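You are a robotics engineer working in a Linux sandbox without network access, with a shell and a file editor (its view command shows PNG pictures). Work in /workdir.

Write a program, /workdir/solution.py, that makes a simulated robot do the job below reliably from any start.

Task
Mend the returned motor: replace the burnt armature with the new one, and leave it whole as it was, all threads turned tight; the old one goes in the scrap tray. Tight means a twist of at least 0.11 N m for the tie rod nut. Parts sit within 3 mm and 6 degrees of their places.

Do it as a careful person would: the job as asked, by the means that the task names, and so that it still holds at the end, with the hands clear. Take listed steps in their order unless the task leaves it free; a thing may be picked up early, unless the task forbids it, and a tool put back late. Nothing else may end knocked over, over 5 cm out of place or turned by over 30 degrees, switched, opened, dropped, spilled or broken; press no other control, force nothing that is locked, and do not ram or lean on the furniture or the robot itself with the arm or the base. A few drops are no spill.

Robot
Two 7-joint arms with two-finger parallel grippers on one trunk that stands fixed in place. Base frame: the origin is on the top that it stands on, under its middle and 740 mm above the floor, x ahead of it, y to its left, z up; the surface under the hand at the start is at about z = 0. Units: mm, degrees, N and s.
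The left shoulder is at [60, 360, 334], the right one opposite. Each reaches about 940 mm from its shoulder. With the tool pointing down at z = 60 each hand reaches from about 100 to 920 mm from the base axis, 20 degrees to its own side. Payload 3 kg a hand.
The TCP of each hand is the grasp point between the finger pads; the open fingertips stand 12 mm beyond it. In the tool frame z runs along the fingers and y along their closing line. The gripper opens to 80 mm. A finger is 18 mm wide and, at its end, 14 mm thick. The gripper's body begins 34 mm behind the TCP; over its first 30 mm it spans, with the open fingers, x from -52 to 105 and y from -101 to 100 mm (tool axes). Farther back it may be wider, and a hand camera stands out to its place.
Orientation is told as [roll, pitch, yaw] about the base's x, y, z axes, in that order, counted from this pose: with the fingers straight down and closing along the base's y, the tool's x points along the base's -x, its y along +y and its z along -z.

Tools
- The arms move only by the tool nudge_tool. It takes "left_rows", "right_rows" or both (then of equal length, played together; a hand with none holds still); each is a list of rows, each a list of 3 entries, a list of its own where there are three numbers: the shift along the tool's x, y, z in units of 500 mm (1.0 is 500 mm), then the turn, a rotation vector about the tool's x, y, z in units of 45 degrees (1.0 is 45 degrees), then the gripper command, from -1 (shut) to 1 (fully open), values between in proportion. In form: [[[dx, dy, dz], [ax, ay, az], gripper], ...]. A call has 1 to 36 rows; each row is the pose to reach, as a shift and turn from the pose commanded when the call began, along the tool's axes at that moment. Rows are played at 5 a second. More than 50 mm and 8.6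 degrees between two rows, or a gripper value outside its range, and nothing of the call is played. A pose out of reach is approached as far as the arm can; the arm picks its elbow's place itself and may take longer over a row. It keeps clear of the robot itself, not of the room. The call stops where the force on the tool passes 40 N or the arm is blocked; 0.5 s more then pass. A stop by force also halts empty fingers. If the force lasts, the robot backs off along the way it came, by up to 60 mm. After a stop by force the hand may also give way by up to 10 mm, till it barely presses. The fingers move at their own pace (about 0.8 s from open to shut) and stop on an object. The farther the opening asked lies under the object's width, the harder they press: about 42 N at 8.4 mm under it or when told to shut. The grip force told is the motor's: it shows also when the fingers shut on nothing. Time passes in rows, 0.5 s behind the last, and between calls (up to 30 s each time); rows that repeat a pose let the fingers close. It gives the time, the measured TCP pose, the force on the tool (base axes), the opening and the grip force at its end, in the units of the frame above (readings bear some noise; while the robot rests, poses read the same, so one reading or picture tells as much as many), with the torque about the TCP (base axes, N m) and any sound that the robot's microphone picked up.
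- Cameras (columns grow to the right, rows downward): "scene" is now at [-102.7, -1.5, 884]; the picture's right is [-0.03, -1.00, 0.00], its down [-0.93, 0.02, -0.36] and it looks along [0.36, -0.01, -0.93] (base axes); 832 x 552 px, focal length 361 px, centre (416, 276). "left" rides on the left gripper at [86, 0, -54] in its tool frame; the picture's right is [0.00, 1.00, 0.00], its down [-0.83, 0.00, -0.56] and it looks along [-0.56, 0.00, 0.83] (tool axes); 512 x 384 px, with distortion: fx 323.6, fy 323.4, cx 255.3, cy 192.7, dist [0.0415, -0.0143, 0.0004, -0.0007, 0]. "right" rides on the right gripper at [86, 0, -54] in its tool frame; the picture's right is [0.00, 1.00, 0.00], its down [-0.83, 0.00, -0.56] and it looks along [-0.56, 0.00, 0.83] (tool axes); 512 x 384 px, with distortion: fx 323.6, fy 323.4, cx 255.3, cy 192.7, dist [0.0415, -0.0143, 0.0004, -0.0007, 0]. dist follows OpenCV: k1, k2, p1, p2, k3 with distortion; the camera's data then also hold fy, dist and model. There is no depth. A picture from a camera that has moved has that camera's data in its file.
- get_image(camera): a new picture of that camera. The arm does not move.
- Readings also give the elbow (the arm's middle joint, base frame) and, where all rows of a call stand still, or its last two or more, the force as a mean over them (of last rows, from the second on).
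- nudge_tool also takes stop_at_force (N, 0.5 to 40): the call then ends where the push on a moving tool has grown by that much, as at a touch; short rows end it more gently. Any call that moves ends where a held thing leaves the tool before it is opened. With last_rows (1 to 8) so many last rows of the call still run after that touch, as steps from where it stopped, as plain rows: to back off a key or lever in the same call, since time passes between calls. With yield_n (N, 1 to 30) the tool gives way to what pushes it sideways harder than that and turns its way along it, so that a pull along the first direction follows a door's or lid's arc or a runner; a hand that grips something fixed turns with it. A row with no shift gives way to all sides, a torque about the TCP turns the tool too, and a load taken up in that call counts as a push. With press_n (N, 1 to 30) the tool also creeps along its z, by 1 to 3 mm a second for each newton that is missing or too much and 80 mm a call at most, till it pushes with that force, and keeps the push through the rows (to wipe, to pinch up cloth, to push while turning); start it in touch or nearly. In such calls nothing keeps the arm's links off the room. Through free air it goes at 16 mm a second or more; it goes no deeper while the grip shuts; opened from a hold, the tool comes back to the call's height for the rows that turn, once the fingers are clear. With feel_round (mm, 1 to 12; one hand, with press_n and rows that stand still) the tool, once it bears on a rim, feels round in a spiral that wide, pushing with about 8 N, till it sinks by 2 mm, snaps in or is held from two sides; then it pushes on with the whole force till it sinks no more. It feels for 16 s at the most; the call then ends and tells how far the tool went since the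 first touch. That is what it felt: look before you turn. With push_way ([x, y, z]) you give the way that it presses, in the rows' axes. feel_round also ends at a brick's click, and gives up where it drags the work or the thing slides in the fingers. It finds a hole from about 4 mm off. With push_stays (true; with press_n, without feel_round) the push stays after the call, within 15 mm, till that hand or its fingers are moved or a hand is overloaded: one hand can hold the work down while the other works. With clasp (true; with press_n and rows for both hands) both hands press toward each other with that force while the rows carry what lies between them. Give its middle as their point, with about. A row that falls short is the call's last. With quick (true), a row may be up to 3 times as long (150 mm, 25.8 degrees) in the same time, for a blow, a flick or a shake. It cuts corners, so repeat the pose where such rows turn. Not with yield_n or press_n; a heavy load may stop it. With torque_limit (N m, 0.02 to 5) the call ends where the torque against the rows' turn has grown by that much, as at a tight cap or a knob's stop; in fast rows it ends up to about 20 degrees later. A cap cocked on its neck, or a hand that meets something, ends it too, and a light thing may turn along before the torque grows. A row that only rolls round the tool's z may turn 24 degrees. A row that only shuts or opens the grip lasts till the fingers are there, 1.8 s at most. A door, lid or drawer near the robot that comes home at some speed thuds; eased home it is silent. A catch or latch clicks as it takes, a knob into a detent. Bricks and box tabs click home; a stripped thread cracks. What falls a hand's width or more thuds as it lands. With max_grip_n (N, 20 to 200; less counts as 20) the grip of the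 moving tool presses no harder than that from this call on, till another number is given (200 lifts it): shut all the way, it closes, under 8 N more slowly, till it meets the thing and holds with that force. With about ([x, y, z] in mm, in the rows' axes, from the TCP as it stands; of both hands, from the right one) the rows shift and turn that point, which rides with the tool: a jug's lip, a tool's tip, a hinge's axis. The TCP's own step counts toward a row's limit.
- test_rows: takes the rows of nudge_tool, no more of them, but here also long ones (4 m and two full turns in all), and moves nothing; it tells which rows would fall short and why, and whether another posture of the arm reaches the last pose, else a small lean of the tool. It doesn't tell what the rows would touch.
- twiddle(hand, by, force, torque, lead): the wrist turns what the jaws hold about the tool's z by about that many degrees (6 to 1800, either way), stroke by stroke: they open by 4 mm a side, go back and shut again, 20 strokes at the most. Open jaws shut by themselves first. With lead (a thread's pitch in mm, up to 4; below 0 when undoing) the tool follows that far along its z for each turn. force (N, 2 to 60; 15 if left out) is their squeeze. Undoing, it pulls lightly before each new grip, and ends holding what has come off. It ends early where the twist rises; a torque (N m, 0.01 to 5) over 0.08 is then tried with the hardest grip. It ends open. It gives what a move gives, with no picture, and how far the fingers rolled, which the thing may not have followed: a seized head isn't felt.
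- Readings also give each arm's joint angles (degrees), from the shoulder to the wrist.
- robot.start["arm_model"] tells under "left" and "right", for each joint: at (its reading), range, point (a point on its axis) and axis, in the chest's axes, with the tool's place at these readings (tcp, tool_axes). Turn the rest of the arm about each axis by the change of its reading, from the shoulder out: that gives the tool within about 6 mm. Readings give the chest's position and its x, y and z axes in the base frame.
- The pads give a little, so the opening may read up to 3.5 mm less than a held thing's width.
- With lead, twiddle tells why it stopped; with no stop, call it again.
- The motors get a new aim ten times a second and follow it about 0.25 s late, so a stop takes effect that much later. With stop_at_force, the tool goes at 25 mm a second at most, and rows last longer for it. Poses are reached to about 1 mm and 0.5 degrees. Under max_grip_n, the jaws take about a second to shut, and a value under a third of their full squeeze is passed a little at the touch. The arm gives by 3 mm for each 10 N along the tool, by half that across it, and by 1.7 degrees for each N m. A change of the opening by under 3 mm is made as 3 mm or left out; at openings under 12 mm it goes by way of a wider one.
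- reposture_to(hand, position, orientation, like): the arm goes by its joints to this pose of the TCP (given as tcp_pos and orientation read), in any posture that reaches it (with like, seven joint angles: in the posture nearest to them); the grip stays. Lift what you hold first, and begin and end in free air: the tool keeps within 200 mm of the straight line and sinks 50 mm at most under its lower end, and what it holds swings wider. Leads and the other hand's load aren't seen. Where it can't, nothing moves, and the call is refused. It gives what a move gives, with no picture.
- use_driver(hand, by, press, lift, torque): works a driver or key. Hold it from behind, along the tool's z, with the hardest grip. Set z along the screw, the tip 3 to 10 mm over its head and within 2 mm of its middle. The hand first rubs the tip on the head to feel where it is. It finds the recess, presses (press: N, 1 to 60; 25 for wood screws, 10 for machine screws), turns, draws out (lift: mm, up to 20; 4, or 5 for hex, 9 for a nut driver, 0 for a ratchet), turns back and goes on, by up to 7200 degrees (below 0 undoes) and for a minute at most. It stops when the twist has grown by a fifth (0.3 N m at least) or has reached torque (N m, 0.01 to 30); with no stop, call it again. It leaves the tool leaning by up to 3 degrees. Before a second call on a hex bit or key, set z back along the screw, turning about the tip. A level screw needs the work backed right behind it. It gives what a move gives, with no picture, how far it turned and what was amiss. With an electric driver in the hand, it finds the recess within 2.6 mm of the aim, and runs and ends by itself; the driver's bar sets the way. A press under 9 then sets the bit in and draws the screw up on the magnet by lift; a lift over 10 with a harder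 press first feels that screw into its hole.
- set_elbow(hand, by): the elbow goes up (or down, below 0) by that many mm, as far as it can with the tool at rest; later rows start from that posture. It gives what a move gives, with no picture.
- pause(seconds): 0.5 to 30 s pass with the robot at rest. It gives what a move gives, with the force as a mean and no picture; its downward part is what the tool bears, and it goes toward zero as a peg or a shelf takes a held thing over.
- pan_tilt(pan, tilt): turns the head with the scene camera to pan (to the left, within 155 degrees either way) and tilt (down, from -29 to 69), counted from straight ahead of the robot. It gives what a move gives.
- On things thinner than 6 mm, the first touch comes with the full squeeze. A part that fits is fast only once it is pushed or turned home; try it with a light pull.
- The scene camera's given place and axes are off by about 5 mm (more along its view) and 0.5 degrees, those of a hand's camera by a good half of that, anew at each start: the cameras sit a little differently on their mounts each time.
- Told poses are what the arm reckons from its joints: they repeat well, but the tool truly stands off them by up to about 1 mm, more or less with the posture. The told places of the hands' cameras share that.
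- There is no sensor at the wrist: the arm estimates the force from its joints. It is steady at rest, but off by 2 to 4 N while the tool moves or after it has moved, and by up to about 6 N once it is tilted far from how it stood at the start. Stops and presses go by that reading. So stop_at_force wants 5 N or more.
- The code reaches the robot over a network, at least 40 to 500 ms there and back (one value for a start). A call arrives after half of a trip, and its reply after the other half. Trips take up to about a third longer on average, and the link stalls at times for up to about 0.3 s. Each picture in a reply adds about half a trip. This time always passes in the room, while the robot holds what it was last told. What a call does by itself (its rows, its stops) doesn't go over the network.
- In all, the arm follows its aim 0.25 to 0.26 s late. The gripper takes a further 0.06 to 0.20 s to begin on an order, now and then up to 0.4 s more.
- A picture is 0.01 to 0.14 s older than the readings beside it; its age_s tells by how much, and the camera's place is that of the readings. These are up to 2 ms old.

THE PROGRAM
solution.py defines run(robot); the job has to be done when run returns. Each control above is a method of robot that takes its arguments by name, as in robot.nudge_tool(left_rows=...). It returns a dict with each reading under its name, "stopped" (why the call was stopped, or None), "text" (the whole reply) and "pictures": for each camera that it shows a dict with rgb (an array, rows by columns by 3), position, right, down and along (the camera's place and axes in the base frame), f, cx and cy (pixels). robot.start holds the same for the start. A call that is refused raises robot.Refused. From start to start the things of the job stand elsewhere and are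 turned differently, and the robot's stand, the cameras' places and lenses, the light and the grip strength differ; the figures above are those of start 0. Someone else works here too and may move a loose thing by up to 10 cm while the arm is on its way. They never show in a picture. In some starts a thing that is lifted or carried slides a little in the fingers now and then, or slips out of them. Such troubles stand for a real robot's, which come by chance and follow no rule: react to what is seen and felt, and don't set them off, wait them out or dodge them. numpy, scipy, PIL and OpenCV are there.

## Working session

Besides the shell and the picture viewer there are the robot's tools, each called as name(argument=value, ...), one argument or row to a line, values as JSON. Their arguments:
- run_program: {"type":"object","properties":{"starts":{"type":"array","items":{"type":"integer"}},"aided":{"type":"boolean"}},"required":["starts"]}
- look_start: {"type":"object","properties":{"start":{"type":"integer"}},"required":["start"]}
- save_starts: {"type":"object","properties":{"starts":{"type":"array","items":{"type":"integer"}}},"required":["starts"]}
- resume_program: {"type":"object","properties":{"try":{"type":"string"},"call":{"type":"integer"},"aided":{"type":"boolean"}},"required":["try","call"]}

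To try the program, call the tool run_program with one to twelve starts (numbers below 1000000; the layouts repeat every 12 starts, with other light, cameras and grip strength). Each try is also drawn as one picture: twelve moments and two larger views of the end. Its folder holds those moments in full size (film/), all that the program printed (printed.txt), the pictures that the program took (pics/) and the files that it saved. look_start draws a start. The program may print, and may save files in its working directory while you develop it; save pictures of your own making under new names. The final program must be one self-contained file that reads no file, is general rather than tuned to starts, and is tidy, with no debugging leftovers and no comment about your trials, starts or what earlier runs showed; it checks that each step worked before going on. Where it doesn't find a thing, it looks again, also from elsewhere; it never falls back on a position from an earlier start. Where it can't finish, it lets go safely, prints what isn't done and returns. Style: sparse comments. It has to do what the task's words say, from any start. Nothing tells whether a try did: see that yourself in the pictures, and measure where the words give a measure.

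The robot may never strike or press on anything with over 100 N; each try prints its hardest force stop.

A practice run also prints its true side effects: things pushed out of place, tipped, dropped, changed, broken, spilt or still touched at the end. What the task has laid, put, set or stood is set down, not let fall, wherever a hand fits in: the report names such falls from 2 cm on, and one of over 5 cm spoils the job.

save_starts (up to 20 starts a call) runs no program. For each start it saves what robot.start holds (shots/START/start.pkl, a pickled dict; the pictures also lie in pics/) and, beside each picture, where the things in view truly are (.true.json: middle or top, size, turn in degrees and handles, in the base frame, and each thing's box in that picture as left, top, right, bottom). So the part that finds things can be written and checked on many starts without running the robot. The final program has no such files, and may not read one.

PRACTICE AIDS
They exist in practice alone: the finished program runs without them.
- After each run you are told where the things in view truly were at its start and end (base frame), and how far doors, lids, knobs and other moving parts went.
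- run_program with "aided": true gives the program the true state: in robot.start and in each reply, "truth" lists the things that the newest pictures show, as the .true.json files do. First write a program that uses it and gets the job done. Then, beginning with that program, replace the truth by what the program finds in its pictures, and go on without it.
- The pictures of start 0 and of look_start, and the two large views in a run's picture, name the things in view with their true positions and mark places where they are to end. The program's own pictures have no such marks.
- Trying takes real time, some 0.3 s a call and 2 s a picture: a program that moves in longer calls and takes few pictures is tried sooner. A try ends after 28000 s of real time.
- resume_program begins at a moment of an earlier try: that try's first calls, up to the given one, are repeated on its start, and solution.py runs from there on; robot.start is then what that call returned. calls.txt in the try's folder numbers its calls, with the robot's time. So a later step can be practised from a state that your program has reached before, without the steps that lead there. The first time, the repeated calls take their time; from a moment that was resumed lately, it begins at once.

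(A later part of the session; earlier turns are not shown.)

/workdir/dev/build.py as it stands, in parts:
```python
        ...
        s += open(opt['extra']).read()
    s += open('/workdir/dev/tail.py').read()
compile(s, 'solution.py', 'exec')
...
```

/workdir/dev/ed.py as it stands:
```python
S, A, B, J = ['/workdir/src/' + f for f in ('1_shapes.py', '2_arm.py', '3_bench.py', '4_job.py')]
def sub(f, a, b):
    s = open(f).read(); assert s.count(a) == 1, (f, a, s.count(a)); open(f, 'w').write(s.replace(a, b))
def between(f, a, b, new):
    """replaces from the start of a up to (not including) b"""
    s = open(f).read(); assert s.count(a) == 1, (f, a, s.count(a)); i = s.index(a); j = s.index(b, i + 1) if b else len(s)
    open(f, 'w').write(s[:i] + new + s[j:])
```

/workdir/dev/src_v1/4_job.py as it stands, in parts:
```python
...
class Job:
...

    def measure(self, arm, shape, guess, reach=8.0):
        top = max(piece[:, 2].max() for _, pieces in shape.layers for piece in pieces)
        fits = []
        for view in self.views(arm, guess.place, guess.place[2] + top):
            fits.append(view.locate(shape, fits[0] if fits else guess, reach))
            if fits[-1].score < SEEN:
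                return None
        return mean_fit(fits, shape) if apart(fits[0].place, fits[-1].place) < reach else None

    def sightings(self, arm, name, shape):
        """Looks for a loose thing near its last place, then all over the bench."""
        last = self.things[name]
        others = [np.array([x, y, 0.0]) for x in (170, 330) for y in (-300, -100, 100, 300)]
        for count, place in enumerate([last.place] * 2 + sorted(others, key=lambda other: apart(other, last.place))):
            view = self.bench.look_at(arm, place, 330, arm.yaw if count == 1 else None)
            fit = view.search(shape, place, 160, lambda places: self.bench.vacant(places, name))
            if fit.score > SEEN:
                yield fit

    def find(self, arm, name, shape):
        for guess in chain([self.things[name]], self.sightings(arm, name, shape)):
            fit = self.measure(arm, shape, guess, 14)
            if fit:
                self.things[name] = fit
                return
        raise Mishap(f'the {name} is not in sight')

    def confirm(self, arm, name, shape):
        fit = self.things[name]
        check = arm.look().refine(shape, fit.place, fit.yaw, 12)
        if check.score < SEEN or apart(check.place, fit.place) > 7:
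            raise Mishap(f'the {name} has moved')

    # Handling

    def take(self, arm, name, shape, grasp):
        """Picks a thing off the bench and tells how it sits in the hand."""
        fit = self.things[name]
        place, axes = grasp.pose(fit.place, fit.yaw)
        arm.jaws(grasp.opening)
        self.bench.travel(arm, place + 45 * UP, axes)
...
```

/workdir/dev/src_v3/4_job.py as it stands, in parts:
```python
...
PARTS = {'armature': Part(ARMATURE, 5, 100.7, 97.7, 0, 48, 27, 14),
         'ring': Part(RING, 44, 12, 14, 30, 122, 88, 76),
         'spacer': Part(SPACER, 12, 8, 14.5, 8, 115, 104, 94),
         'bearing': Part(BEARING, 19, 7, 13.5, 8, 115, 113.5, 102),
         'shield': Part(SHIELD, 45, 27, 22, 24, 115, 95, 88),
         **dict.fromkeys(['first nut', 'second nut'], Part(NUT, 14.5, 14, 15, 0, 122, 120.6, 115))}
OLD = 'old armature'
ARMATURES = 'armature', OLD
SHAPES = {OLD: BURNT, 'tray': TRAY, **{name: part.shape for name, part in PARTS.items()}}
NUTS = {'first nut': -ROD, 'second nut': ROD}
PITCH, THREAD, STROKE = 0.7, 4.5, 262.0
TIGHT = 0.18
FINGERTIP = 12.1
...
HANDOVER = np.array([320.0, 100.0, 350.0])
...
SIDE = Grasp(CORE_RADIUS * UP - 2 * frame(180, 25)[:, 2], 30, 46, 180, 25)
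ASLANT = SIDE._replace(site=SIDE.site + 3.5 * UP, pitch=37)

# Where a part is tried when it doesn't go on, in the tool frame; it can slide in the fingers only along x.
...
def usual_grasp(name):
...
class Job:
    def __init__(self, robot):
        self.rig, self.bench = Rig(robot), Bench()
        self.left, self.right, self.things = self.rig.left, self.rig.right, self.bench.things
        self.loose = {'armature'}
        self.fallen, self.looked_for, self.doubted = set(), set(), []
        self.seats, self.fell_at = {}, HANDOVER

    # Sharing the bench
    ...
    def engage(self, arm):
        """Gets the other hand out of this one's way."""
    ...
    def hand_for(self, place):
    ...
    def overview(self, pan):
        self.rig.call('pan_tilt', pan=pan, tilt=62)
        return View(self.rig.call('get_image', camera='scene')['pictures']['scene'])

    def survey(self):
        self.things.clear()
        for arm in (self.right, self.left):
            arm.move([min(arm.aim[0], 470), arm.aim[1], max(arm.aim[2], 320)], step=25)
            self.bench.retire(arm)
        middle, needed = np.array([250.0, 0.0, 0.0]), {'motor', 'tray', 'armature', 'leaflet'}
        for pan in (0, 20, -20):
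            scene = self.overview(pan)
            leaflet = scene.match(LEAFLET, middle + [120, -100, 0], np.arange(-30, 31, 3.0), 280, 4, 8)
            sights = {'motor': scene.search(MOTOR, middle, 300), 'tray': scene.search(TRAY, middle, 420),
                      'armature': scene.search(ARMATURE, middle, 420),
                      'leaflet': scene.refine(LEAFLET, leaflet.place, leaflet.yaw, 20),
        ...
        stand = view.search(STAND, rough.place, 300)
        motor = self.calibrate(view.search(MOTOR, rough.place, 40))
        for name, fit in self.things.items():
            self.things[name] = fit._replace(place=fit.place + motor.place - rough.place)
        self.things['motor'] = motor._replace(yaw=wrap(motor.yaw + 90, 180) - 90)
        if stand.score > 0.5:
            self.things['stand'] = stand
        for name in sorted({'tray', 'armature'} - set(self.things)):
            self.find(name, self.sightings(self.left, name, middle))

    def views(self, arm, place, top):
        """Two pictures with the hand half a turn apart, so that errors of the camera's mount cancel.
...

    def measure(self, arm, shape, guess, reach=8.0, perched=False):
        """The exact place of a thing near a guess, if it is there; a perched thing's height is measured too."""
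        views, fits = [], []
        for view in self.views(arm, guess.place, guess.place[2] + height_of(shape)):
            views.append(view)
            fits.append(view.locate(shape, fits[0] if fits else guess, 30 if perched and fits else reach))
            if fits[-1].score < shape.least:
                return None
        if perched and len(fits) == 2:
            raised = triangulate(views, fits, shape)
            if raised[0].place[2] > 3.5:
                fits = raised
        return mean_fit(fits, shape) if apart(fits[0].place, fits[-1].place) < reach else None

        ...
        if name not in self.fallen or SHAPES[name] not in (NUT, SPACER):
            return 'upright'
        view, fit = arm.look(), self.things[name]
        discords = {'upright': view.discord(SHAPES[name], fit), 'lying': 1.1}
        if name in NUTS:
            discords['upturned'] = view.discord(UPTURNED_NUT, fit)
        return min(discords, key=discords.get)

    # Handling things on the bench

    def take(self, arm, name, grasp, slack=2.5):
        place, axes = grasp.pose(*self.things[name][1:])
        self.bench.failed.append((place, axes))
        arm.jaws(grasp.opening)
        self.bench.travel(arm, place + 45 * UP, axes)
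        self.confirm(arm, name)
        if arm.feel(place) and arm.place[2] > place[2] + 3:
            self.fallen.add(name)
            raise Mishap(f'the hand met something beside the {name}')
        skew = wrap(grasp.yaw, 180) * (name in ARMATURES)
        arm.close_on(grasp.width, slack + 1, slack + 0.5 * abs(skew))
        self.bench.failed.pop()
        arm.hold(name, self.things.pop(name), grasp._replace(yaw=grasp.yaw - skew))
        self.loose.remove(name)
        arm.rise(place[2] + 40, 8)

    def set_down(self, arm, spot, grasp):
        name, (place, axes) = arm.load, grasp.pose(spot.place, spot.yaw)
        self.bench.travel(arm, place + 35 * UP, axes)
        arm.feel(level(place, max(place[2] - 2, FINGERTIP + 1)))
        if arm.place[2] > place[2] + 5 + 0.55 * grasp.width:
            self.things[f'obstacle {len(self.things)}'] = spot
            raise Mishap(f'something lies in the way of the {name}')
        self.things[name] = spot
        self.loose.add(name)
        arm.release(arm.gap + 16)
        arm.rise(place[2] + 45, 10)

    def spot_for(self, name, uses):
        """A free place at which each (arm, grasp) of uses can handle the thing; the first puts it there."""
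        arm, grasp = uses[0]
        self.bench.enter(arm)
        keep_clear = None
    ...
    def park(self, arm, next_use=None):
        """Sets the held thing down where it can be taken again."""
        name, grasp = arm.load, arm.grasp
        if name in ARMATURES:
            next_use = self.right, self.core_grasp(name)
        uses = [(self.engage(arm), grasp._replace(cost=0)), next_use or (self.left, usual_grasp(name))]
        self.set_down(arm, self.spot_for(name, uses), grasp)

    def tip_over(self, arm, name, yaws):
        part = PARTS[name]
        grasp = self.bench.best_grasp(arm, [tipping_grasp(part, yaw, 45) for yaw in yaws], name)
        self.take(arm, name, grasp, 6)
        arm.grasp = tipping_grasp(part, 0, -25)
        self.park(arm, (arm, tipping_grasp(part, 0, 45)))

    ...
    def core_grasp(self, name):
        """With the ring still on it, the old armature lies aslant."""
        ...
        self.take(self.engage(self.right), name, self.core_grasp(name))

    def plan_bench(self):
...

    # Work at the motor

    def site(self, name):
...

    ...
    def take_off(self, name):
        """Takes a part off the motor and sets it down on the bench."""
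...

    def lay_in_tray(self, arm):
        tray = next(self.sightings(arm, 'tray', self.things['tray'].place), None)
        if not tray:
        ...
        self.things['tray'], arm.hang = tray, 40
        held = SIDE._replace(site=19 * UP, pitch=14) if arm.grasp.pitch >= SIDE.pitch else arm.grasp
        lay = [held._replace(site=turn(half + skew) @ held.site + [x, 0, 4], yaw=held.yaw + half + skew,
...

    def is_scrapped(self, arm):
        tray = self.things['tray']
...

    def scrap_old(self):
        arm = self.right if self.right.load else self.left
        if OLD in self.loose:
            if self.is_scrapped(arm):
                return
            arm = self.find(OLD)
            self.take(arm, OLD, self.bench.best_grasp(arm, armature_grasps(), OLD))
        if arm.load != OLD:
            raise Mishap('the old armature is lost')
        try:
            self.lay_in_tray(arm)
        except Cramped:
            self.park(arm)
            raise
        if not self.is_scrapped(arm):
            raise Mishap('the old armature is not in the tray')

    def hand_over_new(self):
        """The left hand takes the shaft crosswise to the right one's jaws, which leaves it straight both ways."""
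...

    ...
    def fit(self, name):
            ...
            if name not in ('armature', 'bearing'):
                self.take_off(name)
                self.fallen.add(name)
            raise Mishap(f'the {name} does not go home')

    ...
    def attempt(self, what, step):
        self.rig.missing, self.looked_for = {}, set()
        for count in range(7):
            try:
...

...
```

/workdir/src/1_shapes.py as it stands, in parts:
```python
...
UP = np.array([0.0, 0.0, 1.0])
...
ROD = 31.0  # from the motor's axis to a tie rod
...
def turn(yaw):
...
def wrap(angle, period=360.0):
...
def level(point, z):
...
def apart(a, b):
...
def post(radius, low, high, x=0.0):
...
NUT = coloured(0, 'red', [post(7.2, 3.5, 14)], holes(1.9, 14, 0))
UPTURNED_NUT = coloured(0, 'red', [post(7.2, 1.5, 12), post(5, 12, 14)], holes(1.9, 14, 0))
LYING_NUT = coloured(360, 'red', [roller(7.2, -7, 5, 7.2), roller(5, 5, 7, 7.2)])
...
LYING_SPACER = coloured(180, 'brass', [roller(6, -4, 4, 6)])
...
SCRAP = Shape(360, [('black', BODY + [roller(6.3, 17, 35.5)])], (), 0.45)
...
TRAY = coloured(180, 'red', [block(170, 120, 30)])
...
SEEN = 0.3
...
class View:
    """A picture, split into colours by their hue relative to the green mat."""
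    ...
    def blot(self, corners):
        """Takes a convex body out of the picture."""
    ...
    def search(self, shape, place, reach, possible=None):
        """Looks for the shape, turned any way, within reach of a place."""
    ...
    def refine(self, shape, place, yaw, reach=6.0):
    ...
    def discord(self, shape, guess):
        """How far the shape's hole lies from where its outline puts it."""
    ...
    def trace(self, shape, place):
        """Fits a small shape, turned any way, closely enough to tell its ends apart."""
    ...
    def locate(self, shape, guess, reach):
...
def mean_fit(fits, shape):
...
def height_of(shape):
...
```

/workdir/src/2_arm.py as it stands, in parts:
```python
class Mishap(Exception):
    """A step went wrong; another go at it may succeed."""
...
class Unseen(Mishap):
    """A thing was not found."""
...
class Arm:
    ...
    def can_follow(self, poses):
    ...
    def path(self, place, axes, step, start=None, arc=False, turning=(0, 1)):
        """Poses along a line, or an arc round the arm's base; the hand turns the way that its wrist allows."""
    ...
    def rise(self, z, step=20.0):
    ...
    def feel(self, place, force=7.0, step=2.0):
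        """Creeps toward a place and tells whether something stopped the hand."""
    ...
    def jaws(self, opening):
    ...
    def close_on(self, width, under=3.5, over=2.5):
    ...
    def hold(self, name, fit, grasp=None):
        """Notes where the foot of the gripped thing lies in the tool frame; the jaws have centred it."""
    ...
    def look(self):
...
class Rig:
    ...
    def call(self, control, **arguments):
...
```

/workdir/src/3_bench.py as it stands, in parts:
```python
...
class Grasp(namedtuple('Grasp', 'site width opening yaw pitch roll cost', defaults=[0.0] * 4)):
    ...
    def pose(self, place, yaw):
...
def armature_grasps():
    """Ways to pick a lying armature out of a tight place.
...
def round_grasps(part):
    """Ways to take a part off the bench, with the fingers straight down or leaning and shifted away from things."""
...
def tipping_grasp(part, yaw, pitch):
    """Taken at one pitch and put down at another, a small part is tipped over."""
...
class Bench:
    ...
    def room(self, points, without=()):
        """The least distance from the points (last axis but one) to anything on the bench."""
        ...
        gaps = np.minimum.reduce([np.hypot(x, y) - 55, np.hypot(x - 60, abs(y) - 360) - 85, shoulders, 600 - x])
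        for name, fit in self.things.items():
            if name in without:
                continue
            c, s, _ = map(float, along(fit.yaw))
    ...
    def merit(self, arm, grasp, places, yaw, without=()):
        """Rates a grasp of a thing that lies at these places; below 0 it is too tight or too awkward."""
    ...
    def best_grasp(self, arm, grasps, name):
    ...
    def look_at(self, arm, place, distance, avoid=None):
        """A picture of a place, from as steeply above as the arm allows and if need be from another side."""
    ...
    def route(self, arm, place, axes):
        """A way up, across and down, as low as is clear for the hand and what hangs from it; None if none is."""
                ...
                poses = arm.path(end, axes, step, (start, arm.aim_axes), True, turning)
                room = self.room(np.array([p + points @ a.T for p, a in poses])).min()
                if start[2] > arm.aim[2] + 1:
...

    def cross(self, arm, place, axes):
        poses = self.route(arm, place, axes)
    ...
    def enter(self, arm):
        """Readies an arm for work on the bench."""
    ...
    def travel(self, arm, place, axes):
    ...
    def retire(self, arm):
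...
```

```bash
cd /workdir && python - <<'E'
import sys; sys.path.insert(0,'/workdir/dev')
from ed import *
between(B, "                room = self.room(np.array([p + points", "    def cross(self", '''                room = np.minimum(self.room(np.array([p + points @ a.T for p, a in poses])), 25)
                if start[2] > arm.aim[2] + 1:
                    poses = arm.path(start, arm.aim_axes, 25) + poses
                if z > place[2] + 1:
                    poses += arm.path(place, axes, 25, poses[-1])
                if room.min() > -5:
                    routes.append((room.min() + room.mean() - z / 50, poses))
        routes.sort(key=lambda route: -route[0])
        return next((poses for _, poses in routes[:10] if arm.can_follow(poses)), None)

''')
sub(J, '''NUTS = {'first nut': -ROD, 'second nut': ROD}
''', '''NUTS = {'first nut': -ROD, 'second nut': ROD}
LYING = {'spacer': LYING_SPACER, **dict.fromkeys(NUTS, LYING_NUT)}
''')
sub(J, "ASLANT = SIDE._replace(site=SIDE.site + 3.5 * UP, pitch=37)\n", "")
sub(J, '''        self.fallen, self.looked_for, self.doubted = set(), set(), []
        self.seats, self.fell_at = {}, HANDOVER
''', '''        self.askew = {}  # loose things that are 'lying', 'upturned' or in an 'unclear' position
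        self.looked_for, self.doubted, self.seats = set(), [], {}
        self.fell_at, self.scene_shift = HANDOVER, np.zeros(3)
''')
sub(J, '''        return View(self.rig.call('get_image', camera='scene')['pictures']['scene'])
''', '''        return View(self.rig.call('get_image', camera='scene')['pictures']['scene'], self.scene_shift)
''')
sub(J, '''        self.things.clear()
''', '''        self.things.clear()
        self.scene_shift = np.zeros(3)
''')
sub(J, '''        for name, fit in self.things.items():
            self.things[name] = fit._replace(place=fit.place + motor.place - rough.place)
''', '''        self.scene_shift = motor.place - rough.place
        for name, fit in self.things.items():
            self.things[name] = fit._replace(place=fit.place + self.scene_shift)
''')
sub(J, "self.find(name, self.sightings(self.left, name, middle))", "self.find(name, self.sightings(name, middle))")
between(J, "    def measure(self", "    # Handling things on the bench", '''    def measure(self, arm, shape, guess, reach=8.0):
        """The exact place of a thing near a guess, if it is there and both views agree on it."""
        fits = []
        for view in self.views(arm, guess.place, guess.place[2] + height_of(shape)):
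            fits.append(view.locate(shape, fits[0] if fits else guess, reach))
            if fits[-1].score < shape.least:
                return None
        return mean_fit(fits, shape) if apart(fits[0].place, fits[-1].place) < (6 if arm is self.left else 14) else None

    def isolate(self, view, name):
        others = {'motor', 'stand', 'leaflet', 'left bin', 'right bin', 'tray', *self.loose} - {name}
        return self.bench.blot(view, others & set(self.things) - ({'tray'} if name in ARMATURES else set()))

    def hunt(self, last, everywhere):
        """Views from two sides of a thing's last place, then of the whole bench: (view, middle, reach)."""
        arm = self.right if last[1] < -300 and last[0] > 300 and not self.right.load else self.left
        for count in range(2):
            yield self.bench.look_at(self.engage(arm), last, 330, arm.yaw if count else None), last, 200
        if everywhere:
            self.bench.retire(self.engage(self.left))
            for y in (-250, 250):
                yield self.overview(y / 15), np.array([230.0, y, 0.0]), 370
            places = [np.array([x, y, 0.0]) for x in (130, 350) for y in (-280, -80, 120, 320)]
            for place in sorted(places, key=partial(apart, last)):
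                yield self.bench.look_at(self.engage(self.left), place, 330), place, 200

    def sightings(self, name, last, everywhere=True):
        for view, middle, reach in self.hunt(level(last, 0), everywhere):
            self.isolate(view, name)
            for _ in range(2):
                fit = view.search(SHAPES[name], middle, reach, self.bench.vacant)
                if fit.score < SEEN:
                    break
                yield fit
                view.blot(post(12, 0, 14) + fit.place)

    def look_over(self, arm, name, guess):
        """Looks straight down on a thing that may lie anyhow, and notes how it does."""
        shape = SHAPES[name]
        view = self.isolate(self.bench.look_at(arm, level(guess.place, 10), 150 if name in LYING else 210), name)
        fit = view.search(shape, guess.place, 25)
        if fit.score < 0.8 * shape.least:
            return None
        self.askew[name] = 'unclear'
        if name in LYING and view.discord(shape, fit) > 2:
            self.askew[name] = 'lying'
            return view.trace(LYING[name], fit.place)
        return fit

    def examine(self, arm, name, guess):
        fit = None if name in self.askew else self.measure(arm, SHAPES[name], guess, 14)
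        rough = fit or self.look_over(arm, name, guess)
        if rough and self.askew.get(name) == 'unclear':
            fit = self.measure(arm, SHAPES[name], rough, 14)
            if fit:
                del self.askew[name]
            if fit and name in NUTS:
                view = arm.look()
                if view.discord(UPTURNED_NUT, fit) < view.discord(NUT, fit):
                    self.askew[name] = 'upturned'
        return fit or rough

    def find(self, name, guesses=None):
        """Measures where a loose thing lies and tells which hand is over it."""
        if guesses is None:
            guesses = chain([self.things[name]], self.sightings(name, self.things[name].place))
        for guess in guesses:
            arm = self.hand_for(guess.place)
            fit = self.examine(arm, name, guess)
            if fit:
                self.things[name] = fit
                return arm
        raise Unseen(f'the {name} is not in sight')

    def confirm(self, arm, name):
        """A last look before the hand goes down, unless a doubt of this place has already proved wrong."""
        fit = self.things[name]
        check = arm.look().refine(SHAPES[name], fit.place, fit.yaw, 12)
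        if check.score < SEEN or apart(check.place, fit.place) > 8:
            if all(apart(fit.place, place) > 5 for place in self.doubted):
                self.doubted.append(fit.place)
                raise Mishap(f'the {name} seems to have moved')

''')
between(J, "    def take(self", "    def set_down(", '''    def take(self, arm, name, grasp, slack=2.5):
        place, axes = grasp.pose(*self.things[name][1:])
        self.bench.failed.append((place, axes))
        arm.jaws(grasp.opening)
        self.bench.travel(arm, place + 45 * UP, axes)
        if name not in self.askew:
            self.confirm(arm, name)
        if arm.feel(place) and arm.place[2] > place[2] + (8 if name in self.askew else 3):
            self.askew[name] = 'unclear'
            raise Mishap(f'the hand met something beside the {name}')
        skew = wrap(grasp.yaw, 90) * (name in ARMATURES)
        arm.close_on(grasp.width, min(slack + 1, 0.7 * grasp.width), slack + 0.5 * abs(skew))
        self.bench.failed.pop()
        arm.hold(name, self.things.pop(name), grasp._replace(yaw=grasp.yaw - skew))
        self.loose.remove(name)
        arm.rise(place[2] + 40, 8)

    def pick(self, arm, name, grasps):
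        """Takes a thing in whichever of these ways there is room for, with the other hand if need be."""
        other = self.right if arm is self.left else self.left
        try:
            grasp = self.bench.best_grasp(arm, grasps, name)
        except Cramped:
            if other.load:
                raise
            arm = self.engage(other)
            self.bench.enter(arm)
            grasp = self.bench.best_grasp(arm, grasps, name)
        self.take(arm, name, grasp, 6)
        return arm

''')
sub(J, "            next_use = self.right, self.core_grasp(name)\n", "            next_use = self.right, SIDE\n")
between(J, "    def tip_over(self", "    # Work at the motor", '''    def tip_over(self, arm, name):
        """Gives a small part a quarter turn, a lying nut so that its collar comes down; tells whether there was room."""
        part = PARTS[name]
        yaws = range(0, 360, 30) if self.askew[name] == 'upturned' else [180] if name in NUTS else [0, 180]
        try:
            grasp = self.bench.best_grasp(arm, [tipping_grasp(part, yaw, 45) for yaw in yaws], name)
        except Cramped:
            return False
        self.take(arm, name, grasp, 6)
        arm.grasp = tipping_grasp(part, 0, -25)
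        self.park(arm, (arm, tipping_grasp(part, 0, 45)))
        return True

    def fetch(self, name):
        """Takes a part off the bench with the left hand, after standing it up or moving it if need be."""
        part = PARTS[name]
        for _ in range(9):
            arm = self.find(name)
            toppled = self.askew.get(name) in ('lying', 'upturned')
            if toppled and self.tip_over(arm, name):
                continue
            arm = self.pick(arm, name, round_grasps(part))
            if arm is self.left and name not in self.askew and arm.grasp.cost == 0 and abs(arm.gap - part.width) < 3:
                return
            self.park(arm, (self.left, tipping_grasp(part, arm.grasp.yaw * 0 + 180, 45)) if toppled else None)
        raise Mishap(f'the {name} does not stay upright')

    def pick_armature(self, arm, name):
        """The ring on the old armature leaves only its core and its long end free."""
        grasps = armature_grasps()
        if name == OLD and 'ring' not in self.loose:
            grasps = [grasp for grasp in grasps if grasp.site[0] <= 0 and abs(wrap(grasp.yaw, 180)) <= 10]
        return self.pick(arm, name, grasps)

    def is_ready(self, name):
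        fit = self.things[name]
        return name not in self.askew and self.bench.merit(self.right, SIDE, fit.place, fit.yaw, [name]) >= 6

    def lay_ready(self, name):
        """Sees to it that the right hand can take an armature by its core."""
        if name not in self.loose:
            raise Unseen(f'the {name} is lost')
        arm = self.find(name)
        if not self.is_ready(name):
            self.park(self.pick_armature(arm, name))
            self.askew.pop(name, None)
            self.find(name)

    def take_by_core(self, name):
        self.lay_ready(name)
        self.take(self.engage(self.right), name, SIDE)

    def plan_bench(self):
        if 'armature' not in self.loose or not self.is_ready('armature'):
            self.lay_ready('armature')
        for name in ('ring', 'shield'):
            self.things[name] = self.spot_for(name, [(self.engage(self.left), usual_grasp(name))])

''')
sub(J, "arm.grasp.yaw * 0 + 180", "180")
between(J, "    def lay_in_tray(self", "        held = SIDE._replace", '''    def look_into_tray(self, arm):
        """Measures the tray anew and tells whether the old armature lies in it."""
        view = self.bench.look_at(self.engage(arm), self.things['tray'].place, 330)
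        tray = view.search(TRAY, self.things['tray'].place, 140)
        if tray.score > SEEN:
            self.things['tray'] = tray
        else:
            tray = self.things['tray']
        fit = view.search(SCRAP, tray.place, 70)
        return fit.score > SCRAP.least and (abs((fit.place - tray.place) @ turn(tray.yaw))[:2] < [65, 45]).all()

    def lay_in_tray(self, arm):
        self.look_into_tray(arm)
        tray, arm.hang = self.things['tray'], 40
''')
between(J, "    def is_scrapped(self", "    def hand_over_new(", '''    def scrap_old(self):
        arm = self.right if self.right.load else self.left
        if OLD in self.loose:
            if self.look_into_tray(arm):
                return
            arm = self.pick_armature(self.find(OLD), OLD)
        if arm.load != OLD:
            raise Mishap('the old armature is lost')
        try:
            self.lay_in_tray(arm)
        except Cramped:
            self.park(arm)
            raise
        if not self.look_into_tray(arm):
            raise Mishap('the old armature is not seen in the tray')

''')
sub(J, '''        self.fallen.add(name)
        raise Mishap(f'the {name} does not go on')''', '''        self.askew[name] = 'unclear'
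        raise Mishap(f'the {name} does not go on')''')
sub(J, '''                self.take_off(name)
                self.fallen.add(name)
''', '''                self.take_off(name)
                self.askew[name] = 'unclear'
''')
sub(J, '''                self.fallen.add(name)
                self.things.pop(name, None)
                try:
                    self.find(name, self.sightings(self.left, name, last, not first))
''', '''                self.askew[name] = 'unclear'
                self.things.pop(name, None)
                try:
                    self.find(name, self.sightings(name, last, not first))
''')
sub(J, "for count in range(7):", "for count in range(10):")
E
grep -n "fallen\|ASLANT\|core_grasp\|is_scrapped" src/*; python dev/build.py
```

```text
1650 lines
```

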